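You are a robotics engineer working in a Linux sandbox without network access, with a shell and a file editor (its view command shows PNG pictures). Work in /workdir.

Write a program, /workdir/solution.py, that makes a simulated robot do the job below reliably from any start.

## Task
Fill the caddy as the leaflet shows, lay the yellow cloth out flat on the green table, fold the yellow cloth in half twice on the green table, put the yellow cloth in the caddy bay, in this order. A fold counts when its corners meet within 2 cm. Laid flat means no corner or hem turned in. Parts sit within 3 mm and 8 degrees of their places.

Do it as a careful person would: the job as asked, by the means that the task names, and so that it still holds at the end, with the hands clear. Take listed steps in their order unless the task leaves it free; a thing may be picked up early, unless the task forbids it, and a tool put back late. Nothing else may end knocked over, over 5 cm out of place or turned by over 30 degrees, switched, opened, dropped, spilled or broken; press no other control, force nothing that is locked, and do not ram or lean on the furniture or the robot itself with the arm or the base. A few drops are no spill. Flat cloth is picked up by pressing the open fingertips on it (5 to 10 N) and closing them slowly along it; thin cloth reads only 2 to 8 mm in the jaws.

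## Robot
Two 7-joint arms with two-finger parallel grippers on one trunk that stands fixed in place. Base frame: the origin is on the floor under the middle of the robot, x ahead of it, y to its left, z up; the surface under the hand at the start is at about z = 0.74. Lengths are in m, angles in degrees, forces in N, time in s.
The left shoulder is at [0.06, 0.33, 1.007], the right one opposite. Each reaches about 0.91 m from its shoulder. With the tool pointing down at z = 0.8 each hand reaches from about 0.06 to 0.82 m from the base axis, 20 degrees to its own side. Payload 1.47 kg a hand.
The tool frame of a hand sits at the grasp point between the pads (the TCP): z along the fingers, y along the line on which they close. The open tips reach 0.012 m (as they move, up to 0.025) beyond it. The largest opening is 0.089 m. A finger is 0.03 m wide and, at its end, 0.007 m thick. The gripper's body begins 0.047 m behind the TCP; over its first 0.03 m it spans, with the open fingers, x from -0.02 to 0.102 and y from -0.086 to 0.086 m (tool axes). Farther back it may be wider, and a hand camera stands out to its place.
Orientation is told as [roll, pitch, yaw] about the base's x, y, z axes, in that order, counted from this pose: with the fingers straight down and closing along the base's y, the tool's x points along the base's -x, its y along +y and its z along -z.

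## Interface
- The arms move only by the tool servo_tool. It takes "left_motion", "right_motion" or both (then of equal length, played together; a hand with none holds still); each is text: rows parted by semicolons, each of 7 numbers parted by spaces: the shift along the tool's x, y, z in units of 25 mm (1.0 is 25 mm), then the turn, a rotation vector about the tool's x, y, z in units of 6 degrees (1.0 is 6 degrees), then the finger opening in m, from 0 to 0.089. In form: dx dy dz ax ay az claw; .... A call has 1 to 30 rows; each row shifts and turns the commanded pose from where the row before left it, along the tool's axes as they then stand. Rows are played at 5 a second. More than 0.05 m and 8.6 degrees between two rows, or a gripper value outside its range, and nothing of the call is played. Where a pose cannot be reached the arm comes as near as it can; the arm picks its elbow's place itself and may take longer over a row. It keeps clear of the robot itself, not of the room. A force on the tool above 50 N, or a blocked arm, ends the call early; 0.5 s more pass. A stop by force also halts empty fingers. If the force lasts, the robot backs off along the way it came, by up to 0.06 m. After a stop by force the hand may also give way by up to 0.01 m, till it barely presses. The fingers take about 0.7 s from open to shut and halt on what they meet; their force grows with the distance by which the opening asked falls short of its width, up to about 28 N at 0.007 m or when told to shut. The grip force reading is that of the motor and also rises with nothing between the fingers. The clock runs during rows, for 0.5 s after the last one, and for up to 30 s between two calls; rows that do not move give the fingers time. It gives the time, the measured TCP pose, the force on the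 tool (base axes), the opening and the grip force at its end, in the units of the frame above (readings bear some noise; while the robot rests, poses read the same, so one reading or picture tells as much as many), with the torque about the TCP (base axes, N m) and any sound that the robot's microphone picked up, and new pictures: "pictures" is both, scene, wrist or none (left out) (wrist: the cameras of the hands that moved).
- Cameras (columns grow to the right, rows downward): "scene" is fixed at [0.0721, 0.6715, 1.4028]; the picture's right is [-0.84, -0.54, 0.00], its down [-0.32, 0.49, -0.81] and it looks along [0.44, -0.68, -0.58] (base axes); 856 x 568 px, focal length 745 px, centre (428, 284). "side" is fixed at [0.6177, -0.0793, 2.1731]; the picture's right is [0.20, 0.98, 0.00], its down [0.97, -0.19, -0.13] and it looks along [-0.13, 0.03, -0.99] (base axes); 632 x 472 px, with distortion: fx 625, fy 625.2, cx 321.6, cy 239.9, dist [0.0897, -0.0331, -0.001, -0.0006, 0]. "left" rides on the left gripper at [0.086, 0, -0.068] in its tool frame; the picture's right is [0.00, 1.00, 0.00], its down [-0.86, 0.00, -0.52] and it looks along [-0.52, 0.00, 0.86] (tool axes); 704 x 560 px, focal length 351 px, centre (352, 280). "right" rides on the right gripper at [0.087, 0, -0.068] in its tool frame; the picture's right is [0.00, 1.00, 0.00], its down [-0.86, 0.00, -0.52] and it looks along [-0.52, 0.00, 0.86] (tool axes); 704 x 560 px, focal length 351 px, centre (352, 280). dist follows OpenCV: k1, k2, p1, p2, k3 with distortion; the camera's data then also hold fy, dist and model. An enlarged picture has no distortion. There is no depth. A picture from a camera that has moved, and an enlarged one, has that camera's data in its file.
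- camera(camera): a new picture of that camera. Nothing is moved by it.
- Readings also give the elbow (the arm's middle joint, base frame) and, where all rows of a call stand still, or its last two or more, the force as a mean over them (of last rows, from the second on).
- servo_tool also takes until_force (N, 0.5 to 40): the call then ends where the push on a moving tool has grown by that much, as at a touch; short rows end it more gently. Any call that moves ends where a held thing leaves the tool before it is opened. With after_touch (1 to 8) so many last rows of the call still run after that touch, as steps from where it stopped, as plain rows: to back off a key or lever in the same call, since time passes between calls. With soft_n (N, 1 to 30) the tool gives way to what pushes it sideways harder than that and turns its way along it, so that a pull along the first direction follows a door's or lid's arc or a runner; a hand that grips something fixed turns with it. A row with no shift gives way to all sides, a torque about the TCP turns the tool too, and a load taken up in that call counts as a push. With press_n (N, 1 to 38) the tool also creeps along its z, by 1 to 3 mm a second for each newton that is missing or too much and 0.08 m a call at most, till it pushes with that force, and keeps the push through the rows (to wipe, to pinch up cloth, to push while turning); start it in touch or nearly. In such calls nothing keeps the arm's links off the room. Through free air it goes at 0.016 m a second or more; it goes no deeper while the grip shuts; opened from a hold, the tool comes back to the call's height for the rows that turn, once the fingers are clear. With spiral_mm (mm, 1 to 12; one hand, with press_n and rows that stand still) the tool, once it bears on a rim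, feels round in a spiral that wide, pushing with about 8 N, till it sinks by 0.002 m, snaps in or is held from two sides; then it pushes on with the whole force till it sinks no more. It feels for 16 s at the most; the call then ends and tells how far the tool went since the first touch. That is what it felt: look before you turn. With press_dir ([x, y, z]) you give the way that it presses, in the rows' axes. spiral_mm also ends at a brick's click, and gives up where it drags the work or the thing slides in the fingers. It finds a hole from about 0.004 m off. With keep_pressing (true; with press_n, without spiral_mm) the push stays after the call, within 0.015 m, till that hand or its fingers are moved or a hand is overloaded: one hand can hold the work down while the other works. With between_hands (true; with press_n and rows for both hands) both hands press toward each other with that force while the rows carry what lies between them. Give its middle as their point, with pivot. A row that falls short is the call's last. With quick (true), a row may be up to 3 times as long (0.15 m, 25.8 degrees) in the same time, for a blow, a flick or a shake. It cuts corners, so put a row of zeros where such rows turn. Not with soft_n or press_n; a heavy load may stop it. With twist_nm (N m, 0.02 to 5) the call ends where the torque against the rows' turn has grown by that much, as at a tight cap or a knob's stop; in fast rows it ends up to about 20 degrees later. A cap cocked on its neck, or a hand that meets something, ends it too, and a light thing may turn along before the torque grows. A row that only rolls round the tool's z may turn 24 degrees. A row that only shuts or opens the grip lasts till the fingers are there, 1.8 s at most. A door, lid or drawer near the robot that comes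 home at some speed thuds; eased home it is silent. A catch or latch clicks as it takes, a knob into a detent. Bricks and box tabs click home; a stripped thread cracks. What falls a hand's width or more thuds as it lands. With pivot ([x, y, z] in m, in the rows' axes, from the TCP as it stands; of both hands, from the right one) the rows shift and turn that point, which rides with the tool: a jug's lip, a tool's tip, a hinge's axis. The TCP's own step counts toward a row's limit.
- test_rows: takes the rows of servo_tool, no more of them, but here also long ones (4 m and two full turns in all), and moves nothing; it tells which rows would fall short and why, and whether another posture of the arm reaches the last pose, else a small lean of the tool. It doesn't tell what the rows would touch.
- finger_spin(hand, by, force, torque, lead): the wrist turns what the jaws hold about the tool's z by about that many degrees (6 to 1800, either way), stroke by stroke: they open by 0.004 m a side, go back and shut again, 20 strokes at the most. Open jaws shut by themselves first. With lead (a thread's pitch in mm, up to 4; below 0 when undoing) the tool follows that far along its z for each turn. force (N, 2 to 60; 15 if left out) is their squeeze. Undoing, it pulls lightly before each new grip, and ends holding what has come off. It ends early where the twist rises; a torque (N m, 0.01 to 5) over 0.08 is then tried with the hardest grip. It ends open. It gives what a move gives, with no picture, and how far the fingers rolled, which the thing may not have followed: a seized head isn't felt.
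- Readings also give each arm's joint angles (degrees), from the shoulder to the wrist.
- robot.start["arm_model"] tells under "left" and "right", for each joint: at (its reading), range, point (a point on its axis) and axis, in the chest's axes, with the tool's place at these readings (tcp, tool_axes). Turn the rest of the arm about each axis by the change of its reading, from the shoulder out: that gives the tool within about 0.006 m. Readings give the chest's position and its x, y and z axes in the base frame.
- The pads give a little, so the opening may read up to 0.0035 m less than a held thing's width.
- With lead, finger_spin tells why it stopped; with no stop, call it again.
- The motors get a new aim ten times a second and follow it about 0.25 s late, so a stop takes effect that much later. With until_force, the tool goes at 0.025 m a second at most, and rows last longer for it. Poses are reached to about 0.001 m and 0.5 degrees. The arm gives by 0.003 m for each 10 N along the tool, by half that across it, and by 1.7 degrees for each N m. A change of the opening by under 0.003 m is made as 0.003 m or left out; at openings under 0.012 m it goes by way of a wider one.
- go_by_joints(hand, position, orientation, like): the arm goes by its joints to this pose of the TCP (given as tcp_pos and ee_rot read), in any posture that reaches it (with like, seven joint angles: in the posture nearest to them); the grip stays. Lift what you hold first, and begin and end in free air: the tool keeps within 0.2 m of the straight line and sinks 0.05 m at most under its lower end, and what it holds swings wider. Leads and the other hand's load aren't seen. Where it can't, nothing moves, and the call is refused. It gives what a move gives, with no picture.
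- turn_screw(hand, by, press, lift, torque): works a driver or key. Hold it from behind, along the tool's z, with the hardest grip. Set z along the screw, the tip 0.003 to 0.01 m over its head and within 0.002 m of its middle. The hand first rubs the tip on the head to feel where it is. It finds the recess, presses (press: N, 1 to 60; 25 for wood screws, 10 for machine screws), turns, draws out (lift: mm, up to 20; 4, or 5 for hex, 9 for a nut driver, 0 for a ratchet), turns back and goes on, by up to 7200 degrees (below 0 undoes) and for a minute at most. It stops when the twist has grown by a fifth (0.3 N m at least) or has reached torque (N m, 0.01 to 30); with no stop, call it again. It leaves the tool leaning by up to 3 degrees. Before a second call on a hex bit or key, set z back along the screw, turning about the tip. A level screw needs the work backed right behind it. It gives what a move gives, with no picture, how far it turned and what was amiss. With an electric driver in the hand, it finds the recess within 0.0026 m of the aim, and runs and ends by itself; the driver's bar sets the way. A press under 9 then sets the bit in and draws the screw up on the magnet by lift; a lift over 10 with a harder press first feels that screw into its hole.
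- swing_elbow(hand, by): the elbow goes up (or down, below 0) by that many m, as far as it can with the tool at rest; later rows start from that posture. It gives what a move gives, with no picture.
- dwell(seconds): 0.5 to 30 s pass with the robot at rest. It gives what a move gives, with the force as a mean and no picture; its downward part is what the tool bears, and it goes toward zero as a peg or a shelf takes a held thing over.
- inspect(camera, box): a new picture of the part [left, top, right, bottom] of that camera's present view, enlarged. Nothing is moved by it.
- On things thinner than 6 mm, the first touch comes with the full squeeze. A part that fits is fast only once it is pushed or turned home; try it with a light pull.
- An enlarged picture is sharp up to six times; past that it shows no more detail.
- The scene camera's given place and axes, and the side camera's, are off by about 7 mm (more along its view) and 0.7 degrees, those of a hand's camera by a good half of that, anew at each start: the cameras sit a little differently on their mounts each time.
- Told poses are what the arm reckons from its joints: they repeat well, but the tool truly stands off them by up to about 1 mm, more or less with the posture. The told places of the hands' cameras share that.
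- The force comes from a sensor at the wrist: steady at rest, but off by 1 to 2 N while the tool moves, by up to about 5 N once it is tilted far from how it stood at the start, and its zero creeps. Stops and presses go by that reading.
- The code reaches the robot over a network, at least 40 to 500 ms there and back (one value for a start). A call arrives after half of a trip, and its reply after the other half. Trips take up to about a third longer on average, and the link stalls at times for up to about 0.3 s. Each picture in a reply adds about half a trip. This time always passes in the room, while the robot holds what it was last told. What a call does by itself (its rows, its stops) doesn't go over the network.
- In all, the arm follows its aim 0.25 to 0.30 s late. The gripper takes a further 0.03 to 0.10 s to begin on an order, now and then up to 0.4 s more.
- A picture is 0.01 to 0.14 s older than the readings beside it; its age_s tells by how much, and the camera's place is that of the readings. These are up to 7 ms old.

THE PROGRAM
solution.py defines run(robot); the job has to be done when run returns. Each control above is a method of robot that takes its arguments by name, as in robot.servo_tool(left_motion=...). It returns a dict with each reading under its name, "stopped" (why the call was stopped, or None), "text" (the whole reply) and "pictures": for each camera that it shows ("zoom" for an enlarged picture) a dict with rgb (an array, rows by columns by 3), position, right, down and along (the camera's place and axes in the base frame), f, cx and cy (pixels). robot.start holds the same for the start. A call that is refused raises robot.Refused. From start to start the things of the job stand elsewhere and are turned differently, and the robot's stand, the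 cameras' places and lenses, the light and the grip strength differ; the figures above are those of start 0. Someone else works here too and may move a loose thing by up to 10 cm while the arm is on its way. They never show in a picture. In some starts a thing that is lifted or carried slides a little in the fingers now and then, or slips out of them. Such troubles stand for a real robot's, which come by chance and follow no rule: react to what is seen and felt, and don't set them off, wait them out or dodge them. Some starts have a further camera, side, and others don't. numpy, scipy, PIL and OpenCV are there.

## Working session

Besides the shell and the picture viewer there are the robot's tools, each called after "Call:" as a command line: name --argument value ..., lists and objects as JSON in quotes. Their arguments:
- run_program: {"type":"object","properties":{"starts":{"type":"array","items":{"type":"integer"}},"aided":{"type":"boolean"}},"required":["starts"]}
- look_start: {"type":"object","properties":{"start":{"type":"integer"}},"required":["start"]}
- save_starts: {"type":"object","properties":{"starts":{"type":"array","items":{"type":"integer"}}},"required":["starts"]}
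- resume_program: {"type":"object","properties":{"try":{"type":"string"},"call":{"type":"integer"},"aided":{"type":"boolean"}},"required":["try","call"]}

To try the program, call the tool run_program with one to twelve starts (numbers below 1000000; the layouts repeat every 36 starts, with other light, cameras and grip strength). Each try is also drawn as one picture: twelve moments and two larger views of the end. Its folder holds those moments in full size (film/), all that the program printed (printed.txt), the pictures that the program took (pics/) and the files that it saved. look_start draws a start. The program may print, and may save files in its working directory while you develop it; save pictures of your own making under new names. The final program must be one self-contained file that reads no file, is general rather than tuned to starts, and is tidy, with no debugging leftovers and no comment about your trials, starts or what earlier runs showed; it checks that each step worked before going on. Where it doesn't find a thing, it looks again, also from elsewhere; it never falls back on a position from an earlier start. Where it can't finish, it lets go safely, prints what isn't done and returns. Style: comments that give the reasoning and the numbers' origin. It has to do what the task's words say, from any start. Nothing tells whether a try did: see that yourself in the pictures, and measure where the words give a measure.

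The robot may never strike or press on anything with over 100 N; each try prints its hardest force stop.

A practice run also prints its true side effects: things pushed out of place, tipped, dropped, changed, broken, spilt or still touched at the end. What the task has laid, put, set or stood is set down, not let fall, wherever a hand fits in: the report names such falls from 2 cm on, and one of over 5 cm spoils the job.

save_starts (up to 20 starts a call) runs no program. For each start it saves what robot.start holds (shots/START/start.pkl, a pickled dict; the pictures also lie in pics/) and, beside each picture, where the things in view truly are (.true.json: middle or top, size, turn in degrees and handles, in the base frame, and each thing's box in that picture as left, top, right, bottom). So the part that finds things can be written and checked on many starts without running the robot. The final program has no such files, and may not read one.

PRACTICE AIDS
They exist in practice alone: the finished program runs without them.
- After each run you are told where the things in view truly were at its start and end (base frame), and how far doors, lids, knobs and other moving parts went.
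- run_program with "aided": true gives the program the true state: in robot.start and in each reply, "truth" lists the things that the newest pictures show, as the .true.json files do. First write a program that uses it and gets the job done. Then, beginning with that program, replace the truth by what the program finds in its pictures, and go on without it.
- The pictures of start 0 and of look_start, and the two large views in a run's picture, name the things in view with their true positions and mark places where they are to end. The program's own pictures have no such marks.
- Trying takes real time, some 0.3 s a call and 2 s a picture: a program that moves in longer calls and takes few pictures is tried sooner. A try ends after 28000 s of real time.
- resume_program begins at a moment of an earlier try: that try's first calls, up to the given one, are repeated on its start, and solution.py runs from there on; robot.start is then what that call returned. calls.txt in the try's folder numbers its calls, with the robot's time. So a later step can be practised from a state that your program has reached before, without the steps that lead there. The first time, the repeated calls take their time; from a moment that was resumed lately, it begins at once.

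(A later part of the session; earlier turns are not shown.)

```bash
cd /workdir; cat src/80_handle.py
```

```text
# ---------------------------------------------------------------- holding the cloth

LAYER = 0.0013      # a pressed layer, measured by touch
HANG = 0.33         # fingertips this high above the table let the cloth hang free from two corners


def holding(bench, hand, xy, height, yaw, lean=(0, 0)):
    """The pose with the fingertips so high above this place that is in reach and clear of
    things, leaning out no more than it has to."""
    points = hand_points(0.0)
    for angle, aside in product(range(0, 69, 4), (0, -25, 25)):
        pose = Pose((0, 0), 0, yaw, lean + angle * towards(azimuth(hand, xy) + aside))
        pose = pose.shifted(lifted(xy, 0) - pose.world((0, 0, TIP)))
        pose = pose.shifted((0, 0, TABLE + height - pose.world(points)[:, 2].min()))
        if stretch_of(hand, pose) < ARM - 0.02 and bench.clearance(pose.world(points)) > 0.008:
            return pose
    raise Trouble("a place for the cloth is out of reach")


def arms_apart(bench, poses):
    """The gap between the two arms at these poses, each covered with a row of balls."""
    balls = []
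    for hand, pose in poses.items():
        joints = bench.posture(hand, pose)
        if joints is None:
            return -np.inf
        elbow, wrist = bench.rig.arms[hand].forward(joints)[2][3:5]
        tool = pose.world([(0, 0, 0), (0, 0, -0.07), (0, 0, -0.15), (0, 0, -0.23), (0.09, 0, -0.07)])
        balls.append(np.vstack([tool, np.linspace(wrist, elbow, 4)]))
    radii = np.array([0.035, 0.062, 0.062, 0.065, 0.035, 0.06, 0.075, 0.09, 0.1])
    return (np.linalg.norm(balls[0][:, None] - balls[1], axis=2) - radii[:, None] - radii).min()


def as_ways(stations):
    return {hand: [poses[hand] for poses in stations] for hand in stations[0]}


class Pinch:
    """Where the fingers gather the cloth, the direction in which they close (into the cloth, if
    it is at the rim), and the opening from which they start. With both fingers on the cloth,
    friction draws up the top layer alone. At a hem the inner finger pins all layers and stands
    still, while the outer one, lower by a step, pushes them up against it."""

    def __init__(self, xy, across, opening, step=0.0):
        self.xy, self.across, self.opening, self.step = np.array(xy, float), unit(across), opening, step
        self.held = self.xy + (step > 0) * (opening / 2 - 0.006) * self.across

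    @classmethod
    def at_hem(cls, xy, inward, opening=0.036, step=0.0015):
        """With the outer finger 5 mm off the hem."""
        return cls(xy + (opening / 2 - 0.005) * unit(inward), inward, opening, step)

    @classmethod
    def choices(cls, vertex, along):
        """The pinches at a vertex, those that close most squarely to this direction first. Where
        the cloth is rolled or lies in an unknown number of layers, both fingers go on it."""
        if vertex.clean > 0.4:
            pinches = [cls.at_hem(vertex.xy + 0.02 * leg, inward) for leg, inward in vertex.legs]
            return sorted(pinches, key=lambda pinch: abs(pinch.across @ along))
        turns = [0] + sorted((40, -40), key=lambda turn: abs(turned(vertex.inward, turn) @ along))
        return [cls(vertex.xy + 0.028 * vertex.inward, turned(vertex.inward, turn), 0.04) for turn in turns]

    def tilt(self, opening):
        """The lean that makes the step; the outer fingertip, 7 mm thick, bears with its outer edge."""
        return min(np.degrees(self.step / (opening + 0.007)), 16) * self.across

    def poses(self, bench, hand):
        """The poses for it, each with its slant. A hand may slant about the line of the jaws
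        alone, since both fingertips have to bear; they then do so with a corner."""
        if self.xy[0] + (self.across[0] if self.step < 0 else -abs(self.across[0])) * self.opening / 2 < bench.front + 0.004:
            return []
        floor = BAY_FLOOR if bench.caddy.in_bay(self.xy) > 0 else TABLE
        points, found = hand_points(self.opening), []
        for yaw, slant in product(yaw_choices(hand, self.xy, heading(self.across) - 90), (0, 9, -9, 18, -18, 27, -27, 36, -36)):
            pose = Pose((0, 0), 0, yaw, slant * towards(yaw) + self.tilt(self.opening))
            pose = pose.shifted(lifted(self.xy, 0) - pose.world((np.clip(slant / 2500, -0.01, 0.01), 0, TIP)))
            pose = pose.shifted((0, 0, floor - pose.world(points)[:, 2].min()))
            if stretch_of(hand, pose.shifted((0, 0, 0.07))) < ARM - 0.012 and bench.clearance(pose.world(points)) > 0.006:
                found.append((abs(slant), pose))
        return found

    def pose(self, bench, hand, yaw):
        """The most upright pose for it near this yaw."""
        for _, pose in sorted(self.poses(bench, hand), key=lambda option: option[0] + 0.1 * abs(option[1].yaw - yaw)):
            if bench.posture(hand, pose) is not None:
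                return pose
        raise Trouble("the cloth is out of reach")

    def narrowed(self, pose, opening):
        """The pose with the inner fingertip in the same place, at another opening."""
        side = np.sign(pose.axes[:2, 1] @ self.across)
        pin = pose.world((0, side * self.opening / 2, tip_reach(self.opening)))
        pose = Pose((0, 0), 0, pose.yaw, pose.lean + self.tilt(opening) - self.tilt(self.opening))
        return pose.shifted(pin - pose.world((0, side * opening / 2, tip_reach(opening))))

    def rows(self, pose, openings):
        """Rows that move the outer finger alone. The arm follows a row later than the fingers
        do, so its part comes a row earlier."""
        poses = [self.narrowed(pose, opening) for opening in [*openings, openings[-1]]]
        return [a.row_to(b, opening) for a, b, opening in zip(poses, poses[1:], openings)]


def has_cloth(rig, hand):
    """Empty jaws read 0; a single layer reads 1.5 mm."""
    return rig.asked[hand] == 0 and rig.width(hand) > 0.0007


def check_grip(rig, hands):
    if not all(has_cloth(rig, hand) for hand in hands):
        raise Trouble("the cloth is not in the fingers")


def hover(bench, pinches, poses):
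    for hand in sorted(poses):
        bench.travel(hand, poses[hand].shifted((0, 0, 0.06)), pinches[hand].opening)


def pressing(pose):
    return {"press_n": 7, "press_dir": [float(v) for v in pose.axes.T @ (0, 0, -1)]}


def press_down(rig, hand, pose, opening):
    """Sets the fingertips down with 7 N. The push stays when its call ends."""
    rig.go({hand: pose.shifted((0, 0, 0.001))}, grip=opening, speed=0.025, until_force=5)
    rig.fingers([hand], [opening] * 3, **pressing(pose))


def gather(rig, pinches, poses):
    """Presses the open fingertips on the cloth with 7 N, shuts them and lifts them a little. The
    push stays when its call ends, so two hands can pin the cloth before either draws at it."""
    rig.check(rig.go({hand: pose.shifted((0, 0, 0.02)) for hand, pose in poses.items()}, speed=0.1))
    for hand, pose in poses.items():
        press_down(rig, hand, pose, pinches[hand].opening)
        log('   PRESS',hand,pinches[hand].step,pinches[hand].opening,1000*(rig.pose(hand).p[2]-pose.p[2]),float(rig.force(hand)[2]),'at',1000*cross(np.array(rig.now[hand+'_torque'])[:2],pinches[hand].across)/-max(rig.force(hand)[2],1)) #D
    for hand, pose in poses.items():
        if pinches[hand].step:
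            rig.play({hand: pinches[hand].rows(pose, np.arange(pinches[hand].opening, 0.0119, -0.004))}, **pressing(pose))
    rig.fingers(list(poses), [0.0])
    log('   SHUT',[(h,rig.width(h),rig.now[h+'_grasp_force'],float(rig.force(h)[2])) for h in poses]) #D
    if ZOOM: [zoom(rig,'shut',h) for h in poses] #D
    # Friction on the table may stall the fingers; they close fully once the push is off.
    rig.go({hand: [rig.pose(hand).shifted((0, 0, up)) for up in (0.004, 0.004, 0.022)] for hand in poses}, speed=0.05)
    rig.aim.update({hand: None for hand in poses})


def take_hold(bench, pinches, poses, deeper=0.012):
    """Pinches the cloth from above; a hand that comes up empty tries again, farther in."""
    rig, empty = bench.rig, poses
    gather(rig, pinches, poses)
    log('   GRIP',[(h,rig.width(h),rig.now[h+'_grasp_force'],pinches[h].opening,pinches[h].step,round(np.linalg.norm(poses[h].lean))) for h in poses]) #D
    for _ in range(2):
        empty = {hand: pose.shifted(lifted(deeper * pinches[hand].across, 0)) for hand, pose in empty.items() if not has_cloth(rig, hand)}
        if empty and min(bench.clearance(pose.world(hand_points(0.045))) for pose in empty.values()) > 0.002:
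            for hand in empty:
                rig.fingers([hand], [pinches[hand].opening] * 2)
            gather(rig, pinches, empty)
            log('   REGRIP',[(h,rig.width(h),rig.now[h+'_grasp_force']) for h in empty]) #D
    check_grip(rig, poses)


def release(rig, hands, outward, sweep=0.025):
    """The gathered cloth stands doubled between the fingers. The front one makes way for it to
    spring open, while the rear one stays and then strokes it flat on its way out."""
    if ZOOM: [zoom(rig,'laid',h) for h in hands] #D
    rig.fingers(hands, [0.014] * 3)
    for ahead, up, opening in ((0.015, tip_reach(0.04) - TIP, 0.04), (sweep, 0, 0.04), (0, 0.05, 0.055)):
        rig.go({hand: rig.commanded(hand).shifted(lifted(ahead * outward, up)) for hand in hands}, grip=opening,
               speed=0.05 if ahead else 0.12, settle=ahead < 0.02)
        if ZOOM and ahead: [zoom(rig,'rel',h) for h in hands] #D


def stand_back(bench):
    """The right hand waits above the caddy's bay, out of the left camera's way."""
    xy, now = bench.caddy.xy + (-0.12, -0.08), bench.rig.pose("right")
    pose = reaching("right", xy, 0.96, np.clip(now.yaw, -270, -60), 0.04)
    if not bench.rig.is_at("right", pose, 0.01):
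        if bench.rig.pose("left").p[1] < xy[1] + 0.25:
            park(bench, "left")
        bench.travel("right", pose, 0.055)


def check_caddy(bench):
    """From where it waits, the right hand sees whether the caddy has been moved."""
    stand_back(bench)
    if not track_caddy(bench, bench.rig.look("right")):
        park(bench, "left")
        find_caddy_again(bench, "right")
        stand_back(bench)


def trail(bench, hand):
    """Lets the cloth hang from one hand and lays it out towards the caddy, so that the held point
    comes to lie where the right hand reaches it. Gives that place. The right hand itself has no
    room for that, and lowers it nearly straight."""
    aside, shares = (0.22, (1, 0.7, 0.4, 0.1)) if hand == "left" else (0.25, (0.1,))
    rig, end = bench.rig, np.array([bench.front + 0.17, bench.caddy.xy[1] + aside])
    # By one corner it hangs 0.38 m long. The last 0.08 m drag it, which unrolls a tucked-in tip.
    course = ((0.46, 0.42), (0.45, 0.39), (0.33, 0.31), (0.16, 0.14), (0.03, 0.03), (0, 0.006))
    yaw, now = 180 if hand == "left" else -90, rig.pose(hand)
    for share in shares:
        try:
            up = holding(bench, hand, np.maximum(now.p[:2], (bench.front + 0.06, -1)), max(0.25, now.p[2] - TABLE - TIP), now.yaw)
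            way = [up] + [holding(bench, hand, end + (0, share * behind), height, yaw) for behind, height in course]
        except Trouble:
            continue
        rig.check(rig.go({hand: way}, speed=0.2))
        release(rig, [hand], towards(-90))
        return end
    raise Trouble("there is no room to lay the cloth")


def put_down(bench):
    """After a mishap: lays down what either hand still holds, and lets go."""
    rig = bench.rig
    hands = [hand for hand in SHOULDER if has_cloth(rig, hand)]
    if hands and rig.pose(hands[0]).p[2] > TABLE + 0.08:
        try:
            if hands[0] == "left":
                rig.fingers(["right"], [0.03] * 2)
                stand_back(bench)
            else:
                park(bench, "left", 0.2)
            trail(bench, hands[0])
        except Trouble:
            pass
    for hand in SHOULDER:
        if has_cloth(rig, hand):
            rig.go({hand: rig.pose(hand).at(TABLE + TIP + 0.01)}, speed=0.025, until_force=4)
        if rig.asked[hand] == 0 or rig.pose(hand).p[2] < TABLE + 0.05:
            rig.fingers([hand], [0.035] * 3)
            rig.go({hand: rig.pose(hand).shifted((0, 0, 0.06))})


# ---------------------------------------------------------------- laying it flat

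def square_round(outline):
    """The corners of the square that the cloth would cover with its turned-in parts opened. Where
    that is not plain, it is the far hem that is missing, as that was held last."""
    def corners(x):
        return x[:2] + turned(SIDE / 2 * np.array([(-1, -1), (1, -1), (1, 1), (-1, 1)]), x[2])

    def misfit(x):
        outside = np.abs(turned(outline.points[::4] - x[:2], -x[2])).max(1) - SIDE / 2
        return np.log1p((outside / 0.003) ** 2).clip(0, 2.5).mean() + 100 * np.maximum(outside - 0.003, 0).mean() - 5 * x[0]

    box = np.float64(cv2.boxPoints(cv2.minAreaRect(np.float32(outline.points))))
    starts = [(*(b + SIDE / 2 * (unit(a - b) + unit(c - b))), heading(a - b)) for a, b, c in zip(box, np.roll(box, 1, 0), np.roll(box, 2, 0))]
    fits = [minimize(misfit, x, method="Nelder-Mead", options={"initial_simplex": x + np.diag([0.004, 0.004, 2, 0])[:, :3], "xatol": 0.01, "fatol": 1e-3})
            for x in np.array(starts)]
    return corners(min(fits, key=lambda fit: fit.fun).x)


def flaws_of(outline):
    """The places at which cloth is missing from that square, the deepest first: how deep, the
    point of the outline there, and the direction outward."""
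    corners, flaws = square_round(outline), []
    for a, b in zip(corners, np.roll(corners, 1, 0)):
        for place in (a + t * (b - a) for t in (0, 0.2, 0.5, 0.8)):
            rim = outline.points[np.linalg.norm(outline.points - place, axis=1).argmin()]
            if outline.depth(place) < 0:
                # A small gap tells little of its direction; that is then outward from the middle.
                flaws.append((np.linalg.norm(place - rim), rim, unit(place - rim + 0.05 * (place - corners.mean(0)))))
    return sorted(flaws, key=lambda flaw: -flaw[0])


def smooth_out(bench, depth, rim, outward):
    """One finger pins the cloth behind a flap that lies on top of it. The other one glides
    outward just above the cloth, rolls the flap open and irons its crease."""
    rig, opening = bench.rig, min(2 * depth + 0.05, 0.084)
    stroke = Pinch(rim + (opening / 2 - depth - 0.035) * outward, -outward, opening, -0.0006)
    pose = stroke.pose(bench, "left", 180)
    first = stroke.narrowed(pose, 0.014)
    bench.travel("left", first.shifted((0, 0, 0.04)), 0.014)
    rig.check(rig.go({"left": first.shifted((0, 0, 0.014))}))
    press_down(rig, "left", first, 0.014)
    if ZOOM: zoom(bench,'pin') #D
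    rig.play({"left": stroke.rows(pose, np.linspace(0.014, opening, int(opening / 0.005)))}, **pressing(first))
    if ZOOM: zoom(bench,'spread') #D
    rig.go({"left": rig.pose("left").shifted((0, 0, 0.05))}, grip=opening)


def smoothed(bench, outline):
    """Strokes out the flaws of a cloth that is at least three quarters open, for as long as that
    helps; it can't help what is tucked under. Gives the new outline."""
    def missing(flaws):
        return sum(depth for depth, _, _ in flaws)

    flaws = flaws_of(outline) if outline.area > 0.75 * SIDE ** 2 else []
    for _ in range(4):
        done = []
        for depth, rim, outward in flaws:
            if depth > 0.007 and len(done) < 3 and all(np.linalg.norm(rim - other) > 0.07 for other in done):
                try:
                    smooth_out(bench, depth, rim, outward)
                    done.append(rim)
                except Trouble:
                    log('TROUBLE smooth') #D
                    continue
        if not done:
            break
        show(outline,'smooth',[Pinch(r,(1,0),0.004) for r in done]) #D
        before, outline = missing(flaws), look_at_cloth(bench)
        flaws = flaws_of(outline)
        state(outline,'s') #D
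        if outline.is_flat() or missing(flaws) > 0.85 * before:
            break
    return outline


def rate_corners(outline, held):
    """Rates from 0 to 1 how surely each vertex is a true corner: by its look, by the rating that
    it had when it was last held, and by having hung lowest, which only a corner can do."""
    for vertex in outline.vertices:
        vertex.corner = vertex.clean
    for xy, corner in held:
        vertex = min(outline.vertices, key=lambda v: np.linalg.norm(v.xy - xy) + 3e-4 * v.angle)
        if np.linalg.norm(vertex.xy - xy) < 0.07:
            vertex.corner = max(vertex.corner, 0.7 * corner)
    if held:
        vertex = max(outline.vertices, key=lambda v: min(np.linalg.norm(v.xy - xy) for xy, _ in held))
        vertex.corner = 0.5 + 0.5 * vertex.corner


def drag_out(bench, outline, tried, stuck):
    """Lifts the cloth by its most promising tip and lays it out from there. Where it is stuck
    doubled along a diagonal, a hold far from that line makes the crease hang open."""
    a, b = max(product(outline.points[::10], repeat=2), key=lambda pair: np.linalg.norm(pair[0] - pair[1]))

    def promise(vertex):
        again = sum(np.linalg.norm(vertex.xy - xy) < 0.03 for xy in tried)
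        if stuck and np.linalg.norm(a - b) > SIDE + 0.03:
            return abs(cross(unit(a - b), vertex.xy - b)) - 0.02 * again
        return np.linalg.norm(vertex.xy - outline.points.mean(0)) + 0.06 * vertex.corner - 3e-4 * vertex.angle - 0.02 * again

    for vertex in sorted(outline.vertices, key=promise, reverse=True):
        for pinch in Pinch.choices(vertex, left_of(vertex.inward)):
            if vertex.xy[1] < bench.caddy.xy[1] + 0.14:
                park(bench, "right")
            try:
                poses = {"left": pinch.pose(bench, "left", 180)}
            except Trouble:
                continue
            tried.append(vertex.xy)
            show(outline,'drag',[pinch]) #D
            hover(bench, {"left": pinch}, poses)
            take_hold(bench, {"left": pinch}, poses)
            return [(trail(bench, "left"), vertex.corner)]
    raise Trouble("the cloth is out of reach")


def abreast(bench, right, across, height, yaws, leans=None):
    """Poses for both hands, the left one so far across from the right one. Under 0.22 m apart
    the left hand leans away from the right one's camera."""
    leans = leans or dict.fromkeys(SHOULDER, np.zeros(2))
    away = unit(across) * np.clip(450 * (0.22 - np.linalg.norm(across)), 0, 30)
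    return {"right": holding(bench, "right", right, height, yaws["right"], leans["right"]),
            "left": holding(bench, "left", np.add(right, across), height, yaws["left"], leans["left"] - away)}


def cramped_by(bench):
    """The cloth should hang 0.03 m in front of the table, but the hands come no nearer than
    x = 0.25 m. Gives by how much they then fall short."""
    return max(0.28 - bench.front, 0.0)


def lane(bench, corner):
    """Where the right hand lays the cloth: its y, and the x at which it ends. Unless that hand
    holds a corner, up to 0.08 m of cloth spread beyond it, towards the caddy."""
    def cost(option):
        aside, ahead = option
        try:
            lean = holding(bench, "right", (bench.front + ahead + 0.04, bench.caddy.xy[1] + aside), 0.003, -90).lean
        except Trouble:
            return np.inf
        # The leaflet must leave room for both hands' last stroke.
        stroke = [Pose((bench.front + ahead + 0.04, bench.caddy.xy[1] + aside + y), TABLE + TIP, -90) for y in np.arange(0.03, 0.39, 0.07)]
        blocked = min(bench.clearance(pose.world(hand_points(0.04))) for pose in stroke) < 0.006
        return 0.003 * max(np.linalg.norm(lean) - 28, 0) + blocked - ahead - 0.6 * aside

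    aheads = np.arange(0.315 + cramped_by(bench), 0.27, -0.013)
    aside, ahead = min(product((0.185, 0.205) if corner > 0.6 else (0.2, 0.23, 0.26), aheads), key=cost)
    return bench.caddy.xy[1] + aside, bench.front + ahead


class Lift:
    """Both hands take the cloth up from their pinches and turn it till it hangs across the
    table's front edge."""

    def __init__(self, pinches, poses, ends):
        self.pinches, self.poses, self.ends = pinches, poses, ends
        self.middle, self.across = (pinches["left"].held + pinches["right"].held) / 2, pinches["left"].held - pinches["right"].held
        # What the fingers gather along the line between the hands is missing from the span.
        along = unit(self.across)
        self.across -= along * sum(0.003 + 0.02 * abs(pinch.across @ along) * (pinch.step == 0) for pinch in pinches.values())
        self.span, self.turn = np.linalg.norm(self.across), wrap(90 - heading(self.across))
        # The right hand's camera has to point away from the tall parts in the caddy.
        self.yaws = {"right": -90, "left": min((90, 270), key=lambda yaw: abs(yaw - poses["left"].yaw - self.turn))}
        self.twist = sum(abs(poses[hand].yaw + self.turn - self.yaws[hand]) for hand in poses)

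    def stations(self, bench, y):
        first, last = self.middle, np.array([max(bench.front + 0.05, 0.3), y + self.span / 2])
        stations = []
        for t, height in ((0, 0.08), (0.15, 0.2), (0.4, 0.29), (0.7, HANG), (1, HANG)):
            across = turned(self.across, t * self.turn)
            yaws = {hand: (1 - t) * pose.yaw + t * self.yaws[hand] for hand, pose in self.poses.items()}
            leans = {hand: max(0, 1 - 1.5 * t) * pose.lean for hand, pose in self.poses.items()}
            stations.append(abreast(bench, first + t * (last - first) - across / 2, across, height, yaws, leans))
            if arms_apart(bench, stations[-1]) < 0.01:
                raise Trouble("the arms would meet")
        return stations


def edges_of(outline):
    """The nearly straight pieces of the outline that are long enough to lift the cloth by, with
    their worth, the best first. A whole hem from corner to corner is worth most."""
    edges = []
    for a, b in product(outline.vertices, repeat=2):
        length = np.linalg.norm(b.xy - a.xy)
        if 0.19 < length < SIDE + 0.025:
            stray = np.abs(cross(unit(b.xy - a.xy), outline.stretch(a.index, b.index) - a.xy)).max()
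            if stray < 0.04:
                whole = np.exp(-((length - SIDE) / 0.02) ** 2) * max(a.corner, b.corner)
                worth = sum(v.corner + 0.3 * (v.angle < 110) for v in (a, b)) + 0.4 * whole + min(length, SIDE) / 0.2 - stray / 0.03
                edges.append((worth, a, b))
    return sorted(edges, key=lambda edge: -edge[0])


def plan_lift(bench, right, left):
    """The handiest way to lift the cloth by these two vertices, with its stations and lane, or None."""
    lifts = []
    if left.xy[1] - right.xy[1] > -0.07:
        # In degrees of the wrists' twist: a second choice of pinch costs 200, a degree of slant 6.
        holds = [[(200 * rank + 6 * slant, pinch, pose) for rank, pinch in enumerate(Pinch.choices(vertex, unit(left.xy - right.xy)))
                  for slant, pose in pinch.poses(bench, hand)] for hand, vertex in (("right", right), ("left", left))]
        for r, l in product(*holds):
            lift = Lift({"right": r[1], "left": l[1]}, {"right": r[2], "left": l[2]}, {"right": right, "left": left})
            lifts.append((r[0] + l[0] + lift.twist, lift))
    for _, lift in sorted(lifts, key=lambda option: option[0])[:150]:
        if arms_apart(bench, lift.poses) > 0.01:
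            y, last = lane(bench, lift.ends["right"].corner)
            try:
                return lift, lift.stations(bench, y), y, last
            except Trouble:
                continue
    return None


def lay_out(bench, lift, stations, y, last):
    """Hangs the cloth between both hands and draws it over the table's front edge onto the table,
    which smooths out all that trails behind the hands."""
    rig, span = bench.rig, lift.span
    hover(bench, lift.pinches, lift.poses)
    take_hold(bench, lift.pinches, lift.poses)
    rig.check(rig.go(as_ways(stations), speed=0.2))
    check_grip(rig, SHOULDER)
    right, left = lift.ends["right"], lift.ends["left"]
    if min(right.clean, left.clean) < 0.4 or np.linalg.norm(right.xy - left.xy) < SIDE - 0.015:
        # There may be slack between such holds, up to the cloth's diagonal.
        rig.go({"left": rig.commanded("left").shifted((0, 0.38 - span, 0))}, speed=0.025, until_force=3)
        span = rig.pose("left").world((0, 0, TIP))[1] - y - 0.008
        log('   STRETCH',lift.span,span) #D
        check_grip(rig, SHOULDER)
    # A hem that hangs above the table has to come down moving ahead, or it would tuck under.
    first, ahead = bench.front - 0.03 + cramped_by(bench), 0.6 * cramped_by(bench)
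    course = ((first, HANG), (first + ahead, HANG - 0.06), (first + ahead + 0.05, HANG - 0.12), (last - 0.08, 0.045), (last - 0.02, 0.012))
    way = [abreast(bench, (x, y), (0, span), height, lift.yaws) for x, height in course]
    # The hands end with the lean that their last stroke needs.
    way.append({hand: pose.shifted((-0.04, 0, 0)) for hand, pose in abreast(bench, (last + 0.04, y), (0, span), 0.0035, lift.yaws).items()})
    rig.check(rig.go(as_ways(way), speed=0.15))
    log('   LAID',[rig.width(h) for h in SHOULDER],[rig.pose(h).lean for h in SHOULDER],[rig.is_at(h,way[-1][h]) for h in SHOULDER],y-bench.caddy.xy[1],last-bench.front) #D
    release(rig, list(SHOULDER), towards(0))
    return [(np.array([last, y]), right.corner), (np.array([last, y + span]), left.corner)]


def iron(bench, corners):
    """Strokes the corners outward: once pinched or tucked in, they keep a curl."""
    for i in range(4):
        outward = unit(unit(corners[i] - corners[i - 1]) + unit(corners[i] - corners[i - 3]))
        try:
            smooth_out(bench, 0.012, corners[i] - 0.012 * outward, outward)
        except Trouble:
            log('TROUBLE iron') #D
            continue


def lay_flat(bench, good_enough, folded_at, deadline):
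    """Lifts and lays the cloth, each time by better holds, till it lies as a whole square. If it
    lies folded, its top layer alone is taken first, at the places where its corners meet."""
    held, tried, idle, best = [], [], 0, 0
    for _ in range(40):
        if bench.rig.now["clock"] > deadline:
            break
        try:
            check_caddy(bench)
            outline = look_at_cloth(bench)
            state(outline) #D
            outline = smoothed(bench, outline)
            if outline.is_flat() and good_enough(outline):
                iron(bench, outline.quad()[0])
                outline = look_at_cloth(bench)
                state(outline,'i') #D
                if outline.is_flat() and good_enough(outline):
                    show(outline,'flat') #D
                    return outline
            rate_corners(outline, held)
            for vertex in () if folded_at is None else outline.vertices:
                vertex.clean, vertex.corner = 0, float(any(np.linalg.norm(vertex.xy - xy) < 0.04 for xy in folded_at))
            # Some ways of lying double come back after every lift; a drag by one tip gets out of them.
            idle = 0 if outline.area > best + 0.003 else idle + 1
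            best, folded_at = max(best, outline.area), None
            # A kinked corner that only ever trails behind stays so; it opens when it is held.
            for vertex in outline.vertices if idle % 3 == 2 and outline.area > 0.92 * SIDE ** 2 else ():
                vertex.corner = 1.5 - vertex.clean
            edges = edges_of(outline)[:6] if outline.area > 0.026 and (idle < 3 or outline.area > 0.07) else []
            # With the later vertex in the right hand the cloth lands on its other face, which
            # brings up what is tucked under, within reach of the strokes.
            holds = [(worth + 0.4 * (right is b and outline.area > 0.065), right, left) for worth, a, b in edges for right, left in ((a, b), (b, a))]
            plan = next(filter(None, (plan_lift(bench, *hold[1:]) for hold in sorted(holds, key=lambda hold: -hold[0]))), None)
            log('   EDGES',[('%.2f'%w,a.xy.round(2).tolist(),b.xy.round(2).tolist(),'*'*bool(plan and {a,b}==set(plan[0].ends.values()))) for w,a,b in edges]) #D
            if plan:
                show(outline,'lift',plan[0].pinches.values()) #D
                held = lay_out(bench, *plan)
            else:
                held, best = drag_out(bench, outline, tried, idle >= 3), 0
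        except MISHAPS as trouble:
            log('TROUBLE',str(trouble)) #D
            bench.rig.tell(trouble)
            put_down(bench)
    raise Trouble("it did not come to lie flat")
```

```bash
cd /workdir; cat src/85_fold.py src/88_job.py
```

```text
# ---------------------------------------------------------------- folding it and putting it away

TABLE_LENGTH = 1.285


def corners_from(outline, direction):
    """The outline's four corners, anticlockwise; the first two end the side that faces this way."""
    corners = outline.quad()[0]
    return np.roll(corners, -np.argmax((corners + np.roll(corners, -1, 0)) @ direction), 0)


def plan_first_fold(bench, outline):
    """Both hands take the cloth up along its middle line, so that the halves hang side by side
    with their corners together. Set down on the table, the lower half would tuck its corners
    under; so it is lowered in front of the table and drawn over the edge, which strokes them
    open. Gives the pinches, the poses for them, and the way."""
    near_left, near_right, far_right, far_left = corners_from(outline, towards(180))
    right, left = (near_right + far_right) / 2, (near_left + far_left) / 2
    along = unit(left - right)
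    # The layer that goes round the outside of the second fold falls 9 mm short. A line that is
    # 0.7 degrees askew shifts this layer by 3.5 mm, which shares that out between its two ends.
    inward = 0.02 * along - 0.0015 * left_of(along)
    pinches = {"right": Pinch(right + inward, left_of(along), 0.036), "left": Pinch(left - inward, left_of(along), 0.036)}
    poses = {"right": pinches["right"].pose(bench, "right", -90), "left": pinches["left"].pose(bench, "left", 270)}
    half, turn = np.linalg.norm(pinches["left"].xy - pinches["right"].xy) / 2, wrap(90 - heading(along))
    # A half hangs 0.13 m below the fingertips. The strip is to end abreast of the caddy.
    way = [{hand: holding(bench, hand, pinches[hand].xy, 0.155, pose.yaw, pose.lean) for hand, pose in poses.items()}]
    y = bench.caddy.xy[1] + 0.34
    for ahead, height in ((-0.025, 0.16), (-0.025, 0.095), (0.03, 0.075), (0.09, 0.04), (0.145, 0.015), (0.2, 0.006)):
        # Near the robot the fingers point back at it, which keeps the wrists from its shoulders.
        lean = (-np.clip(350 * (0.335 - bench.front - ahead), 0, 40), 0)
        way.append({hand: holding(bench, hand, (bench.front + ahead, y + side * half), height, poses[hand].yaw + turn, lean)
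                    for hand, side in (("right", -1), ("left", 1))})
    if min(arms_apart(bench, station) for station in [poses] + way) < 0.01:
        raise Trouble("the arms would meet")
    return pinches, poses, way


def can_fold(bench, outline):
    try:
        return bool(plan_first_fold(bench, outline))
    except Trouble:
        return False


def first_fold(bench, outline):
    """Makes the first fold; gives the middle of the strip, whose open side is the near one."""
    rig, (pinches, poses, way) = bench.rig, plan_first_fold(bench, outline)
    show(outline,'carry',pinches.values()) #D
    hover(bench, pinches, poses)
    if not outline.agrees_with(rig.look("left"), pinches["left"].xy):
        raise Trouble("the cloth is not where it was")
    take_hold(bench, pinches, poses, 0.002)
    for part in (way[:2], way[2:]):
        rig.check(rig.go(as_ways(part), speed=0.1, settle=1))
        check_grip(rig, pinches)
    release(rig, list(pinches), towards(0))
    return (way[-1]["left"].p + way[-1]["right"].p)[:2] / 2 - (0.055, 0)


def tipped(xy, height, tilt, slant, opening=0.0, facing=0.0):
    """The left hand with its near fingertip so high above this place. The jaws close in the
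    upright plane that faces this way; the fingers point ahead by the tilt and to the left by the slant."""
    ahead, (cos, sin) = towards(facing), towards(tilt)
    fingers = towards(slant) @ np.array([lifted(sin * ahead, -cos), lifted(left_of(ahead), 0)])
    lean = unit(fingers[:2]) * np.degrees(np.arccos(-fingers[2]))
    pose = Pose((0, 0), 0, 270 + facing + wrap(heading(lean_matrix(lean).T @ lifted(cos * ahead, sin)) - facing), lean)
    tip = pose.world((0, -opening / 2, tip_reach(opening)))
    return pose.shifted(lifted(xy, TABLE + height + 0.015 * abs(pose.axes[2, 0])) - tip)


def ease(bench, pose, opening):
    """By how many degrees the left arm stays clear of a folded elbow and of a straight wrist at
    this pose; below 0 where it can't stand so."""
    joints = bench.posture("left", pose)
    if joints is None or bench.clearance(pose.world(hand_points(opening))) < 0.004:
        return -90
    # The hand's back has to stay 0.17 m from the axis of its own arm's foot.
    back = np.linalg.norm((pose.world((0, 0, -0.22)) - SHOULDER["left"])[:2])
    return min(166 - joints[3], 88 - abs(joints[4]), joints[5] - 15, 300 * (back - 0.17))


class Scoop:
    """Several layers can't be pinched off the table without shifting them. So the folded cloth is
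    slid part way over the table's front edge and taken by its faces: the near finger comes up
    from below, while the far one stays 14 mm or more above the table."""

    def __init__(self, bench, outline, cornerwise):
        """It takes the strip by its right end, or the square by its far left corner. The edge
        lies so near the shoulder that the arm needs a place far to the left, and a slant. A
        corner can be taken with flatter fingers, as they may point along the edge; that bends
        it less, which would shift its layers."""
        def merit(option):
            y, self.slant = option
            poses = [self.pose((bench.front - 0.04, y), height, self.opening) for height in (0.035, -self.dip)]
            return min(10, *(ease(bench, pose, self.opening) for pose in poses)) - 0.3 * abs(self.slant - slants[0]) - y

        self.bench, self.outline, self.edge, self.cornerwise = bench, outline, bench.front, cornerwise
        self.side, self.layers = (90, 4) if cornerwise else (-90, 2)
        self.length = np.linalg.norm(((-1, 0, 1, 0) if cornerwise else (-0.5, -0.5, 0.5, 0.5)) @ corners_from(outline, towards(self.side)))
        self.tilt, self.facing, slants = (55, -48, (0,)) if cornerwise else (30, 0, (-15, -20, -25, -30, -35))
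        # Such overhangs are enough to grip and still stand out stiffly. A square lies with its
        # diagonal turned towards the fingers, as far as its side stays on the table.
        self.overhang, self.lie = (0.037, -25) if cornerwise else (0.0195, 0)
        # So far below the table the near pad passes under the drooping overhang.
        self.dip, self.opening = (0.036, 0.062) if cornerwise else (0.027, 0.083)
        self.left_end = bench.right_end + TABLE_LENGTH
        self.y, self.slant = max(product(np.arange(self.left_end - 0.08, bench.caddy.xy[1] + 0.3, -0.02), slants), key=merit)

    def pose(self, xy, height, opening):
        return tipped(xy, height, self.tilt, self.slant, opening, self.facing)

    def look(self, middle):
        """The table's edge is taken from the picture that shows the cloth, so that its errors cancel."""
        self.outline = look_at_cloth(self.bench, middle, 0.23 + 0.65 * self.length, TABLE + 0.003)
        show(self.outline,'over') #D
        view, corner = self.outline.view, (self.bench.front - 0.03, self.outline.middle[1] - 0.15)
        green = view.from_above(view.masks["table"].astype(np.float32), corner, (0.06, 0.3), TABLE)
        plain = (green[:15].max(0) < 0.5) & (green[-15:].min(0) > 0.5)
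        if plain.sum() > 20:
            self.edge = corner[0] + 0.001 * (len(green) - 0.5 - np.median(green[:, plain].sum(0)))
        log('   EDGE',self.edge-self.bench.front,plain.sum()) #D

    def slide(self):
        """Slides the cloth as a whole under both fingertips till it overhangs the edge; gives its
        near and far ends there. The overhang droops out of sight, so it is reckoned from the far end."""
        bench, rig = self.bench, self.bench.rig
        park(bench, "right")
        for _ in range(6):
            a, b, c, d = corners_from(self.outline, towards(self.side))
            far, inward = (c, unit(unit(c - b) + unit(c - d))) if self.cornerwise else ((c + d) / 2, unit(c + d - a - b))
            middle, turn = far - self.length / 2 * inward, wrap(self.lie - heading(inward))
            goal = (self.edge - self.overhang, self.y) + self.length / 2 * towards(self.lie)
            log('   SLIDE',middle-goal,turn,self.length,self.y) #D
            if abs(turn) < 4 and np.all(np.abs(middle - goal) < (0.005 if self.cornerwise else 0.003, 0.015)):
                return far - self.length * inward, far
            pinch = Pinch(middle, inward, 0.08)
            pose = pinch.pose(bench, "left", 210 - turn / 2)
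            hover(bench, {"left": pinch}, {"left": pose})
            if not self.outline.agrees_with(rig.look("left"), (a + d) / 2):
                self.look(middle)
                continue
            rig.check(rig.go({"left": pose.shifted((0, 0, 0.02))}))
            press_down(rig, "left", pose, pinch.opening)
            # It is turned where all of it stays on the table.
            radius = np.linalg.norm(c - middle) + 0.005
            stops = [(self.edge + radius, min(goal[1], self.left_end - radius))] * int(abs(turn) > 20) + [goal]
            way = [Pose(xy, rig.pose("left").p[2], pose.yaw + turn) for xy in stops]
            rig.check(rig.go({"left": way}, speed=0.06, settle=1, **{**pressing(pose), "press_n": 5}))
            rig.go({"left": rig.pose("left").shifted((0, 0, 0.05))})
            self.side += turn
            self.look(goal)
        raise Trouble("the cloth did not slide to the edge")

    def course(self, near):
        """Places, heights and openings for the near fingertip: down clear of the overhang, on
        under it, and up, so that the pad carries the cloth round the edge while the jaws narrow."""
        if self.cornerwise:
            under = np.array([self.edge - 0.016, near[1] - 0.016])
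            clear, rise = under - 0.04 * towards(self.facing), ((0, -0.012, 0.034), (0, -0.002, 0.014))
        else:
            # The strip's open side is the limper one, so the hand takes it 10 mm nearer to that.
            under = np.array([self.edge - 0.011, near[1] + 0.01])
            clear, rise = under - (0.024, 0), ((0.004, 0, 0.057), (0.008, 0.005, 0.047), (0.008, 0.006, 0.014))
        return ([(clear, 0.035, self.opening), (clear, -self.dip, self.opening), (under, -self.dip, self.opening)]
                + [(under + (on, 0), height, opening) for on, height, opening in rise])

    def take(self):
        """Gives the place of the grip, and the near and far ends that the cloth had before it."""
        bench, rig = self.bench, self.bench.rig
        for _ in range(3):
            near, far = self.slide()
            if self.cornerwise:
                check_caddy(bench)
                park(bench, "right")
            course = self.course(near)
            stations = [(self.pose(*station), station[2]) for station in course]
            bench.travel("left", *stations[0])
            watch(bench,'before','left') #D
            for part in (stations[1:2], stations[2:3], stations[3:]):
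                rig.check(rig.glide("left", part))
                if not rig.is_at("left", part[-1][0], 0.004):
                    raise Trouble("the hand fell short")
            rig.fingers(["left"], [0.0])
            print('w%.1f'%(1000*rig.width('left')),end=' '); watch(bench,'shut','left') #D
            # A layer reads 1.1 to 1.3 mm in the jaws; one that stands crosswise in them, 6 mm more.
            surplus = rig.width("left") - 0.0011 * self.layers
            if -0.0005 < surplus < 0.003:
                return course[-1][0], near, far
            rig.fingers(["left"], [0.014] * 2)
            rig.check(rig.glide("left", stations[-2::-1]))
            self.overhang -= 0.0035 * np.sign(surplus)
            self.look((near + far) / 2)
        raise Trouble("the cloth's layers were not all caught")

    def holding(self, xy, height, tilt, slant, facing=0.0):
        """The pose nearest to this tilt and slant at which the arm is at ease; at the very end of
        its reach, up to 0.03 m short of the place."""
        changes = sorted(product(range(-50, 46, 5), (0, 5, -5, 10, -10, -15)), key=lambda change: abs(change[0]) + 2 * abs(change[1]))
        for short, (more, aside) in product(np.arange(0, 0.031, 0.005), changes):
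            pose = tipped(xy - short * towards(azimuth("left", xy)), height, tilt + more, slant + aside, 0.0, facing)
            if stretch_of("left", pose) < ARM - 0.012 and ease(self.bench, pose, 0.03) > 0:
                return pose
        raise Trouble("a place for the cloth is out of reach")

    def carry(self, way):
        rig = self.bench.rig
        rig.check(rig.go({"left": way}, speed=0.1, settle=1))
        check_grip(rig, ["left"])


def second_fold(bench, outline):
    """Two hands don't fit side by side on the strip, but it is stiff enough to be turned over by
    one end. Gives the middle of the square, whose open corner is the far left one."""
    scoop = Scoop(bench, outline, False)
    first, near, far = scoop.take()
    # From here the held end falls about 7 mm beyond the other; on the way into the bay it draws back by 10.
    last = far + (near[0] - scoop.edge + 0.0015, 0.01)
    # The arch stays inside the half circle that the free 0.13 m of cloth allow.
    arch = ((0.04, 0.032, 28), (0.15, 0.071, 22), (0.5, 0.099, 3), (0.8, 0.066, -13), (0.97, 0.02, -15), (1, 0.012, -15))
    scoop.carry([scoop.holding(first + t * (last - first), height, tilt, scoop.slant) for t, height, tilt in arch])
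    watch(bench,'laid','left') #D
    release(bench.rig, ["left"], towards(0))
    return far - (SIDE / 4, 0)


def into_bay(bench, outline):
    """Takes the square by its open corner, so that its own corners stay together, and draws it
    into the bay with that corner leading: the near wall strokes flat what trails behind.
    Gives its middle; the open corner is the far right one."""
    rig, scoop = bench.rig, Scoop(bench, outline, True)
    under = scoop.take()[0]
    # In a bay that is far away it goes to the left end.
    aside = np.clip(np.linalg.norm(bench.caddy.xy - SHOULDER["left"][:2]) - 0.74, 0, 0.03)
    middle, ahead = bench.caddy.world(BAY_MIDDLE + (0.008, 0.005 + aside)), bench.caddy.angle - 45
    skew = scoop.lie - scoop.facing

    def holding_it(xy, height, tilt, diagonal, hung):
        """The grip is askew to the diagonal. As far as the cloth hangs, a slant makes up for
        that, since a side corner that stands out flops over."""
        return scoop.holding(xy, height, tilt, -hung * skew, diagonal - (1 - hung) * skew)

    # It hangs 0.18 m below the fingertips, and the held corner falls 0.04 m beyond them. Lower
    # than 0.03 m, the fingers would bend that corner so sharply that it stayed curled.
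    free, outside = under + 0.13 * towards(scoop.lie), middle - 0.18 * towards(ahead)
    way = [holding_it(under + t * (free - under), height, tilt, scoop.lie, hung)
           for t, height, tilt, hung in ((0.1, 0.04, 35, 0.3), (0.4, 0.11, 15, 0.7), (1, 0.2, 5, 1))]
    way += [holding_it(free + t * (outside - free), 0.215, 0, scoop.lie + t * (ahead - 180 - scoop.lie), 1) for t in (0.25, 0.5, 0.75)]
    way += [holding_it(middle + on * towards(ahead), height, tilt, ahead - 180, hung) for on, height, tilt, hung in
            ((-0.18, 0.2, 0, 1), (-0.11, 0.188, 0, 1), (-0.05, 0.15, 5, 0.8), (0, 0.1, 10, 0.5), (0.03, 0.058, 15, 0.25),
             (0.04, 0.046, 20, 0.15), (0.049, 0.036, 20, 0.1))]
    for part in (way[:3], way[3:7], way[7:-1]):
        scoop.carry(part)
        watch(bench,'way','left') #D
    rig.go({"left": way[-1]}, speed=0.025, until_force=4)
    rig.fingers(["left"], [0.016] * 3)
    for on, up in ((0.008, 0.003), (0, 0.05)):
        rig.go({"left": rig.commanded("left").shifted(lifted(on * towards(ahead - skew), up))}, grip=0.034, speed=0.05, settle=1)
    return middle


def hand_for(bench, xy):
    """The left hand if it reaches this place upright (0.69 m), or as well as the right one.
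    The other hand makes room."""
    far = {hand: np.linalg.norm(xy - shoulder[:2]) for hand, shoulder in SHOULDER.items()}
    hand, other = ("left", "right") if far["left"] < max(0.69, far["right"]) else ("right", "left")
    park(bench, other)
    return hand


class OpenCorner:
    """The corner of the folded square that points this way, at which the cloth's own corners should meet."""

    def __init__(self, bench, outline, direction):
        corners = outline.quad()[0]
        corners = np.roll(corners, -np.argmax(corners @ direction), 0)
        self.bench, self.outline, self.xy = bench, outline, corners[0]
        self.back, self.aside = sorted((unit(other - self.xy) for other in corners[[1, 3]]), key=lambda leg: abs(leg[1]))

    def upper_shortfall(self):
        """How far inside the corner's sides the upper layers end. Their hems show as lines that are
        3 percent darker than the cloth round them, and longer than any speck of grain (12 mm)."""
        back, aside = np.mgrid[0:0.075:0.0005, 0:0.075:0.0005]
        places = lifted(self.xy + back[..., None] * self.back + aside[..., None] * self.aside, self.outline.z)
        view = self.outline.view
        light = np.log1p(map_coordinates(view.rgb[..., :2].sum(2, float), view.pixel(places).T[::-1], order=1).T)
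        depth = np.minimum(back, aside)
        dark = (cv2.GaussianBlur(light, (0, 0), 5) - cv2.GaussianBlur(light, (0, 0), 1.4) > 0.03) & (depth > 0.005)
        _, labels, boxes, _ = cv2.connectedComponentsWithStats(dark.astype(np.uint8))
        hems = dark & (boxes[labels, 2:4].max(2) > 24)
        return np.percentile(depth[hems], 95) if hems.any() else 0.0

    def touch(self, hand, pose):
        """Presses the shut fingertips (14 by 30 mm) down at this pose; gives their height."""
        rig, above = self.bench.rig, pose.shifted((0, 0, 0.034))
        if rig.is_at(hand, above, 0.1):
            rig.check(rig.go({hand: [above, pose.shifted((0, 0, 0.022))]}, grip=0.0, speed=0.12))
        else:
            self.bench.travel(hand, above, 0.0)
        press_down(rig, hand, pose, 0.0)
        height = rig.pose(hand).p[2]
        log('   TOUCH',1000*(height-pose.p[2]),float(rig.force(hand)[2]),pose.lean) #D
        rig.go({hand: rig.pose(hand).at(above.p[2])}, speed=0.12)
        return height

    def lacking_layers(self):
        """Lower layers that end short are hidden. They are missed by touch: the corner's last
        14 mm each way are then thinner than the cloth is farther in."""
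        hand, room = hand_for(self.bench, self.xy), self.bench.caddy.in_bay(self.xy)
        overhang = 0.016 if room < -0.03 else min(room - 0.009, 0.016)      # less in the bay
        # Turned by 10 degrees, so that the last joint stays clear of its end.
        probe = Pinch(self.xy + (0.015 - overhang) * self.back + 0.007 * self.aside, turned(self.aside, -10 * (hand == "right")), 0.0)
        try:
            pose = probe.pose(self.bench, hand, mid_yaw(hand, self.xy))
        except Trouble:
            return 0.0      # where no hand fits in, the look has to do
        return (self.touch(hand, pose.shifted(lifted(0.05 * (self.back + self.aside), 0))) - self.touch(hand, pose)) / LAYER

    def meets(self):
        """With a top corner that stands up to 15 mm high, 13 mm along the table keep the corners within 2 cm."""
        short,lack=self.upper_shortfall(),self.lacking_layers(); print('M%.0f t%.1f'%(1000*short,1.3*lack),end=' '); log('   LACK',1.3*lack,short); return short<0.013 and lack<0.5 #D
        return self.upper_shortfall() < 0.013 and self.lacking_layers() < 0.5


def look_at_fold(bench, near, length):
    """The outline of the folded cloth, which must be a rectangle of this length and half the
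    cloth's width. Layers that lie 20 mm apart would make it 10 mm wider."""
    floor = BAY_FLOOR if bench.caddy.in_bay(near) > 0 else TABLE
    outline = look_at_cloth(bench, near, 0.24 + 0.55 * length, floor + 0.005, hand_for(bench, near - (0.05, 0)))
    corners = corners_from(outline, towards(0))
    excess = np.linalg.norm(corners - np.roll(corners, -1, 0), axis=1) - (length, SIDE / 2, length, SIDE / 2)
    gaps(outline,'F1' if length>0.2 else 'F2' if floor==TABLE else 'BAY'); show(outline,'fold' if floor==TABLE else 'bay') #D
    outline.neat = outline.whole and outline.quad()[1] < 0.014 and np.abs(excess).max() < 0.012
    return outline


# ---------------------------------------------------------------- the job

# Seconds on the robot's clock. Once round, the whole job takes about 1000 of them.
LAST_ROUND, GIVE_UP = 2100, 2900


def fold_and_stow(bench):
    """Lays the cloth flat, folds it twice and puts it in the bay. A fold that turns out badly is
    shaken out and made anew while there is time. Gives what is amiss at the end."""
    rig, folded_at = bench.rig, None

    def insist(good, flaw):
        if not good:
            flaws.append(flaw)
            if rig.now["clock"] < LAST_ROUND:
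                raise Trouble(flaw)

    for _ in range(12):
        flaws = []
        try:
            outline, folded_at = lay_flat(bench, lambda flat: can_fold(bench, flat), folded_at, GIVE_UP), []
            rig.tell("the cloth lies flat")
            outline = look_at_fold(bench, first_fold(bench, outline), SIDE)
            folded_at = corners_from(outline, towards(180))[:2]
            insist(outline.neat, "the corners of the first fold do not meet")
            outline = look_at_fold(bench, second_fold(bench, outline), SIDE / 2)
            corner = OpenCorner(bench, outline, (1, 1))
            folded_at = [corner.xy]
            insist(outline.neat and corner.meets(), "the corners of the second fold do not meet")
            outline = look_at_fold(bench, into_bay(bench, outline), SIDE / 2)
            corner = OpenCorner(bench, outline, (1, -1))
            folded_at = [corner.xy]
            insist(bench.caddy.in_bay(outline.points).min() > -0.008, "the cloth is not wholly in the bay")
            insist(outline.neat and corner.meets(), "the cloth's corners have come apart in the bay")
            return flaws
        except MISHAPS as trouble:
            log('TROUBLE',str(trouble)) #D
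            rig.tell(trouble)
            put_down(bench)
            flaws = ["the cloth is not folded and in the bay: %s" % trouble]
    return flaws


def do_job(bench):
    for _ in range(3):
        try:
            get_bearings(bench)
            break
        except MISHAPS as trouble:
            problem = trouble
            bench.rig.tell(trouble)
    else:
        return ["nothing was moved: %s" % problem]
    flaws = fill_caddy(bench)
    bench.rig.tell("%d of %d parts are in the caddy" % (len(bench.stowed), len(PARTS)))
    flaws += fold_and_stow(bench)
    for hand in SHOULDER:
        try:
            park(bench, hand)
        except Trouble:
            bench.rig.go({hand: bench.rig.pose(hand).shifted((0, 0, 0.05))})
    return flaws


def run(robot):
    bench = Bench(Rig(robot))
    flaws = do_job(bench)
    for flaw in flaws:
        print("Not done:", flaw)
    if not flaws:
        bench.rig.tell("the caddy is filled, and the cloth lies folded in its bay")
```

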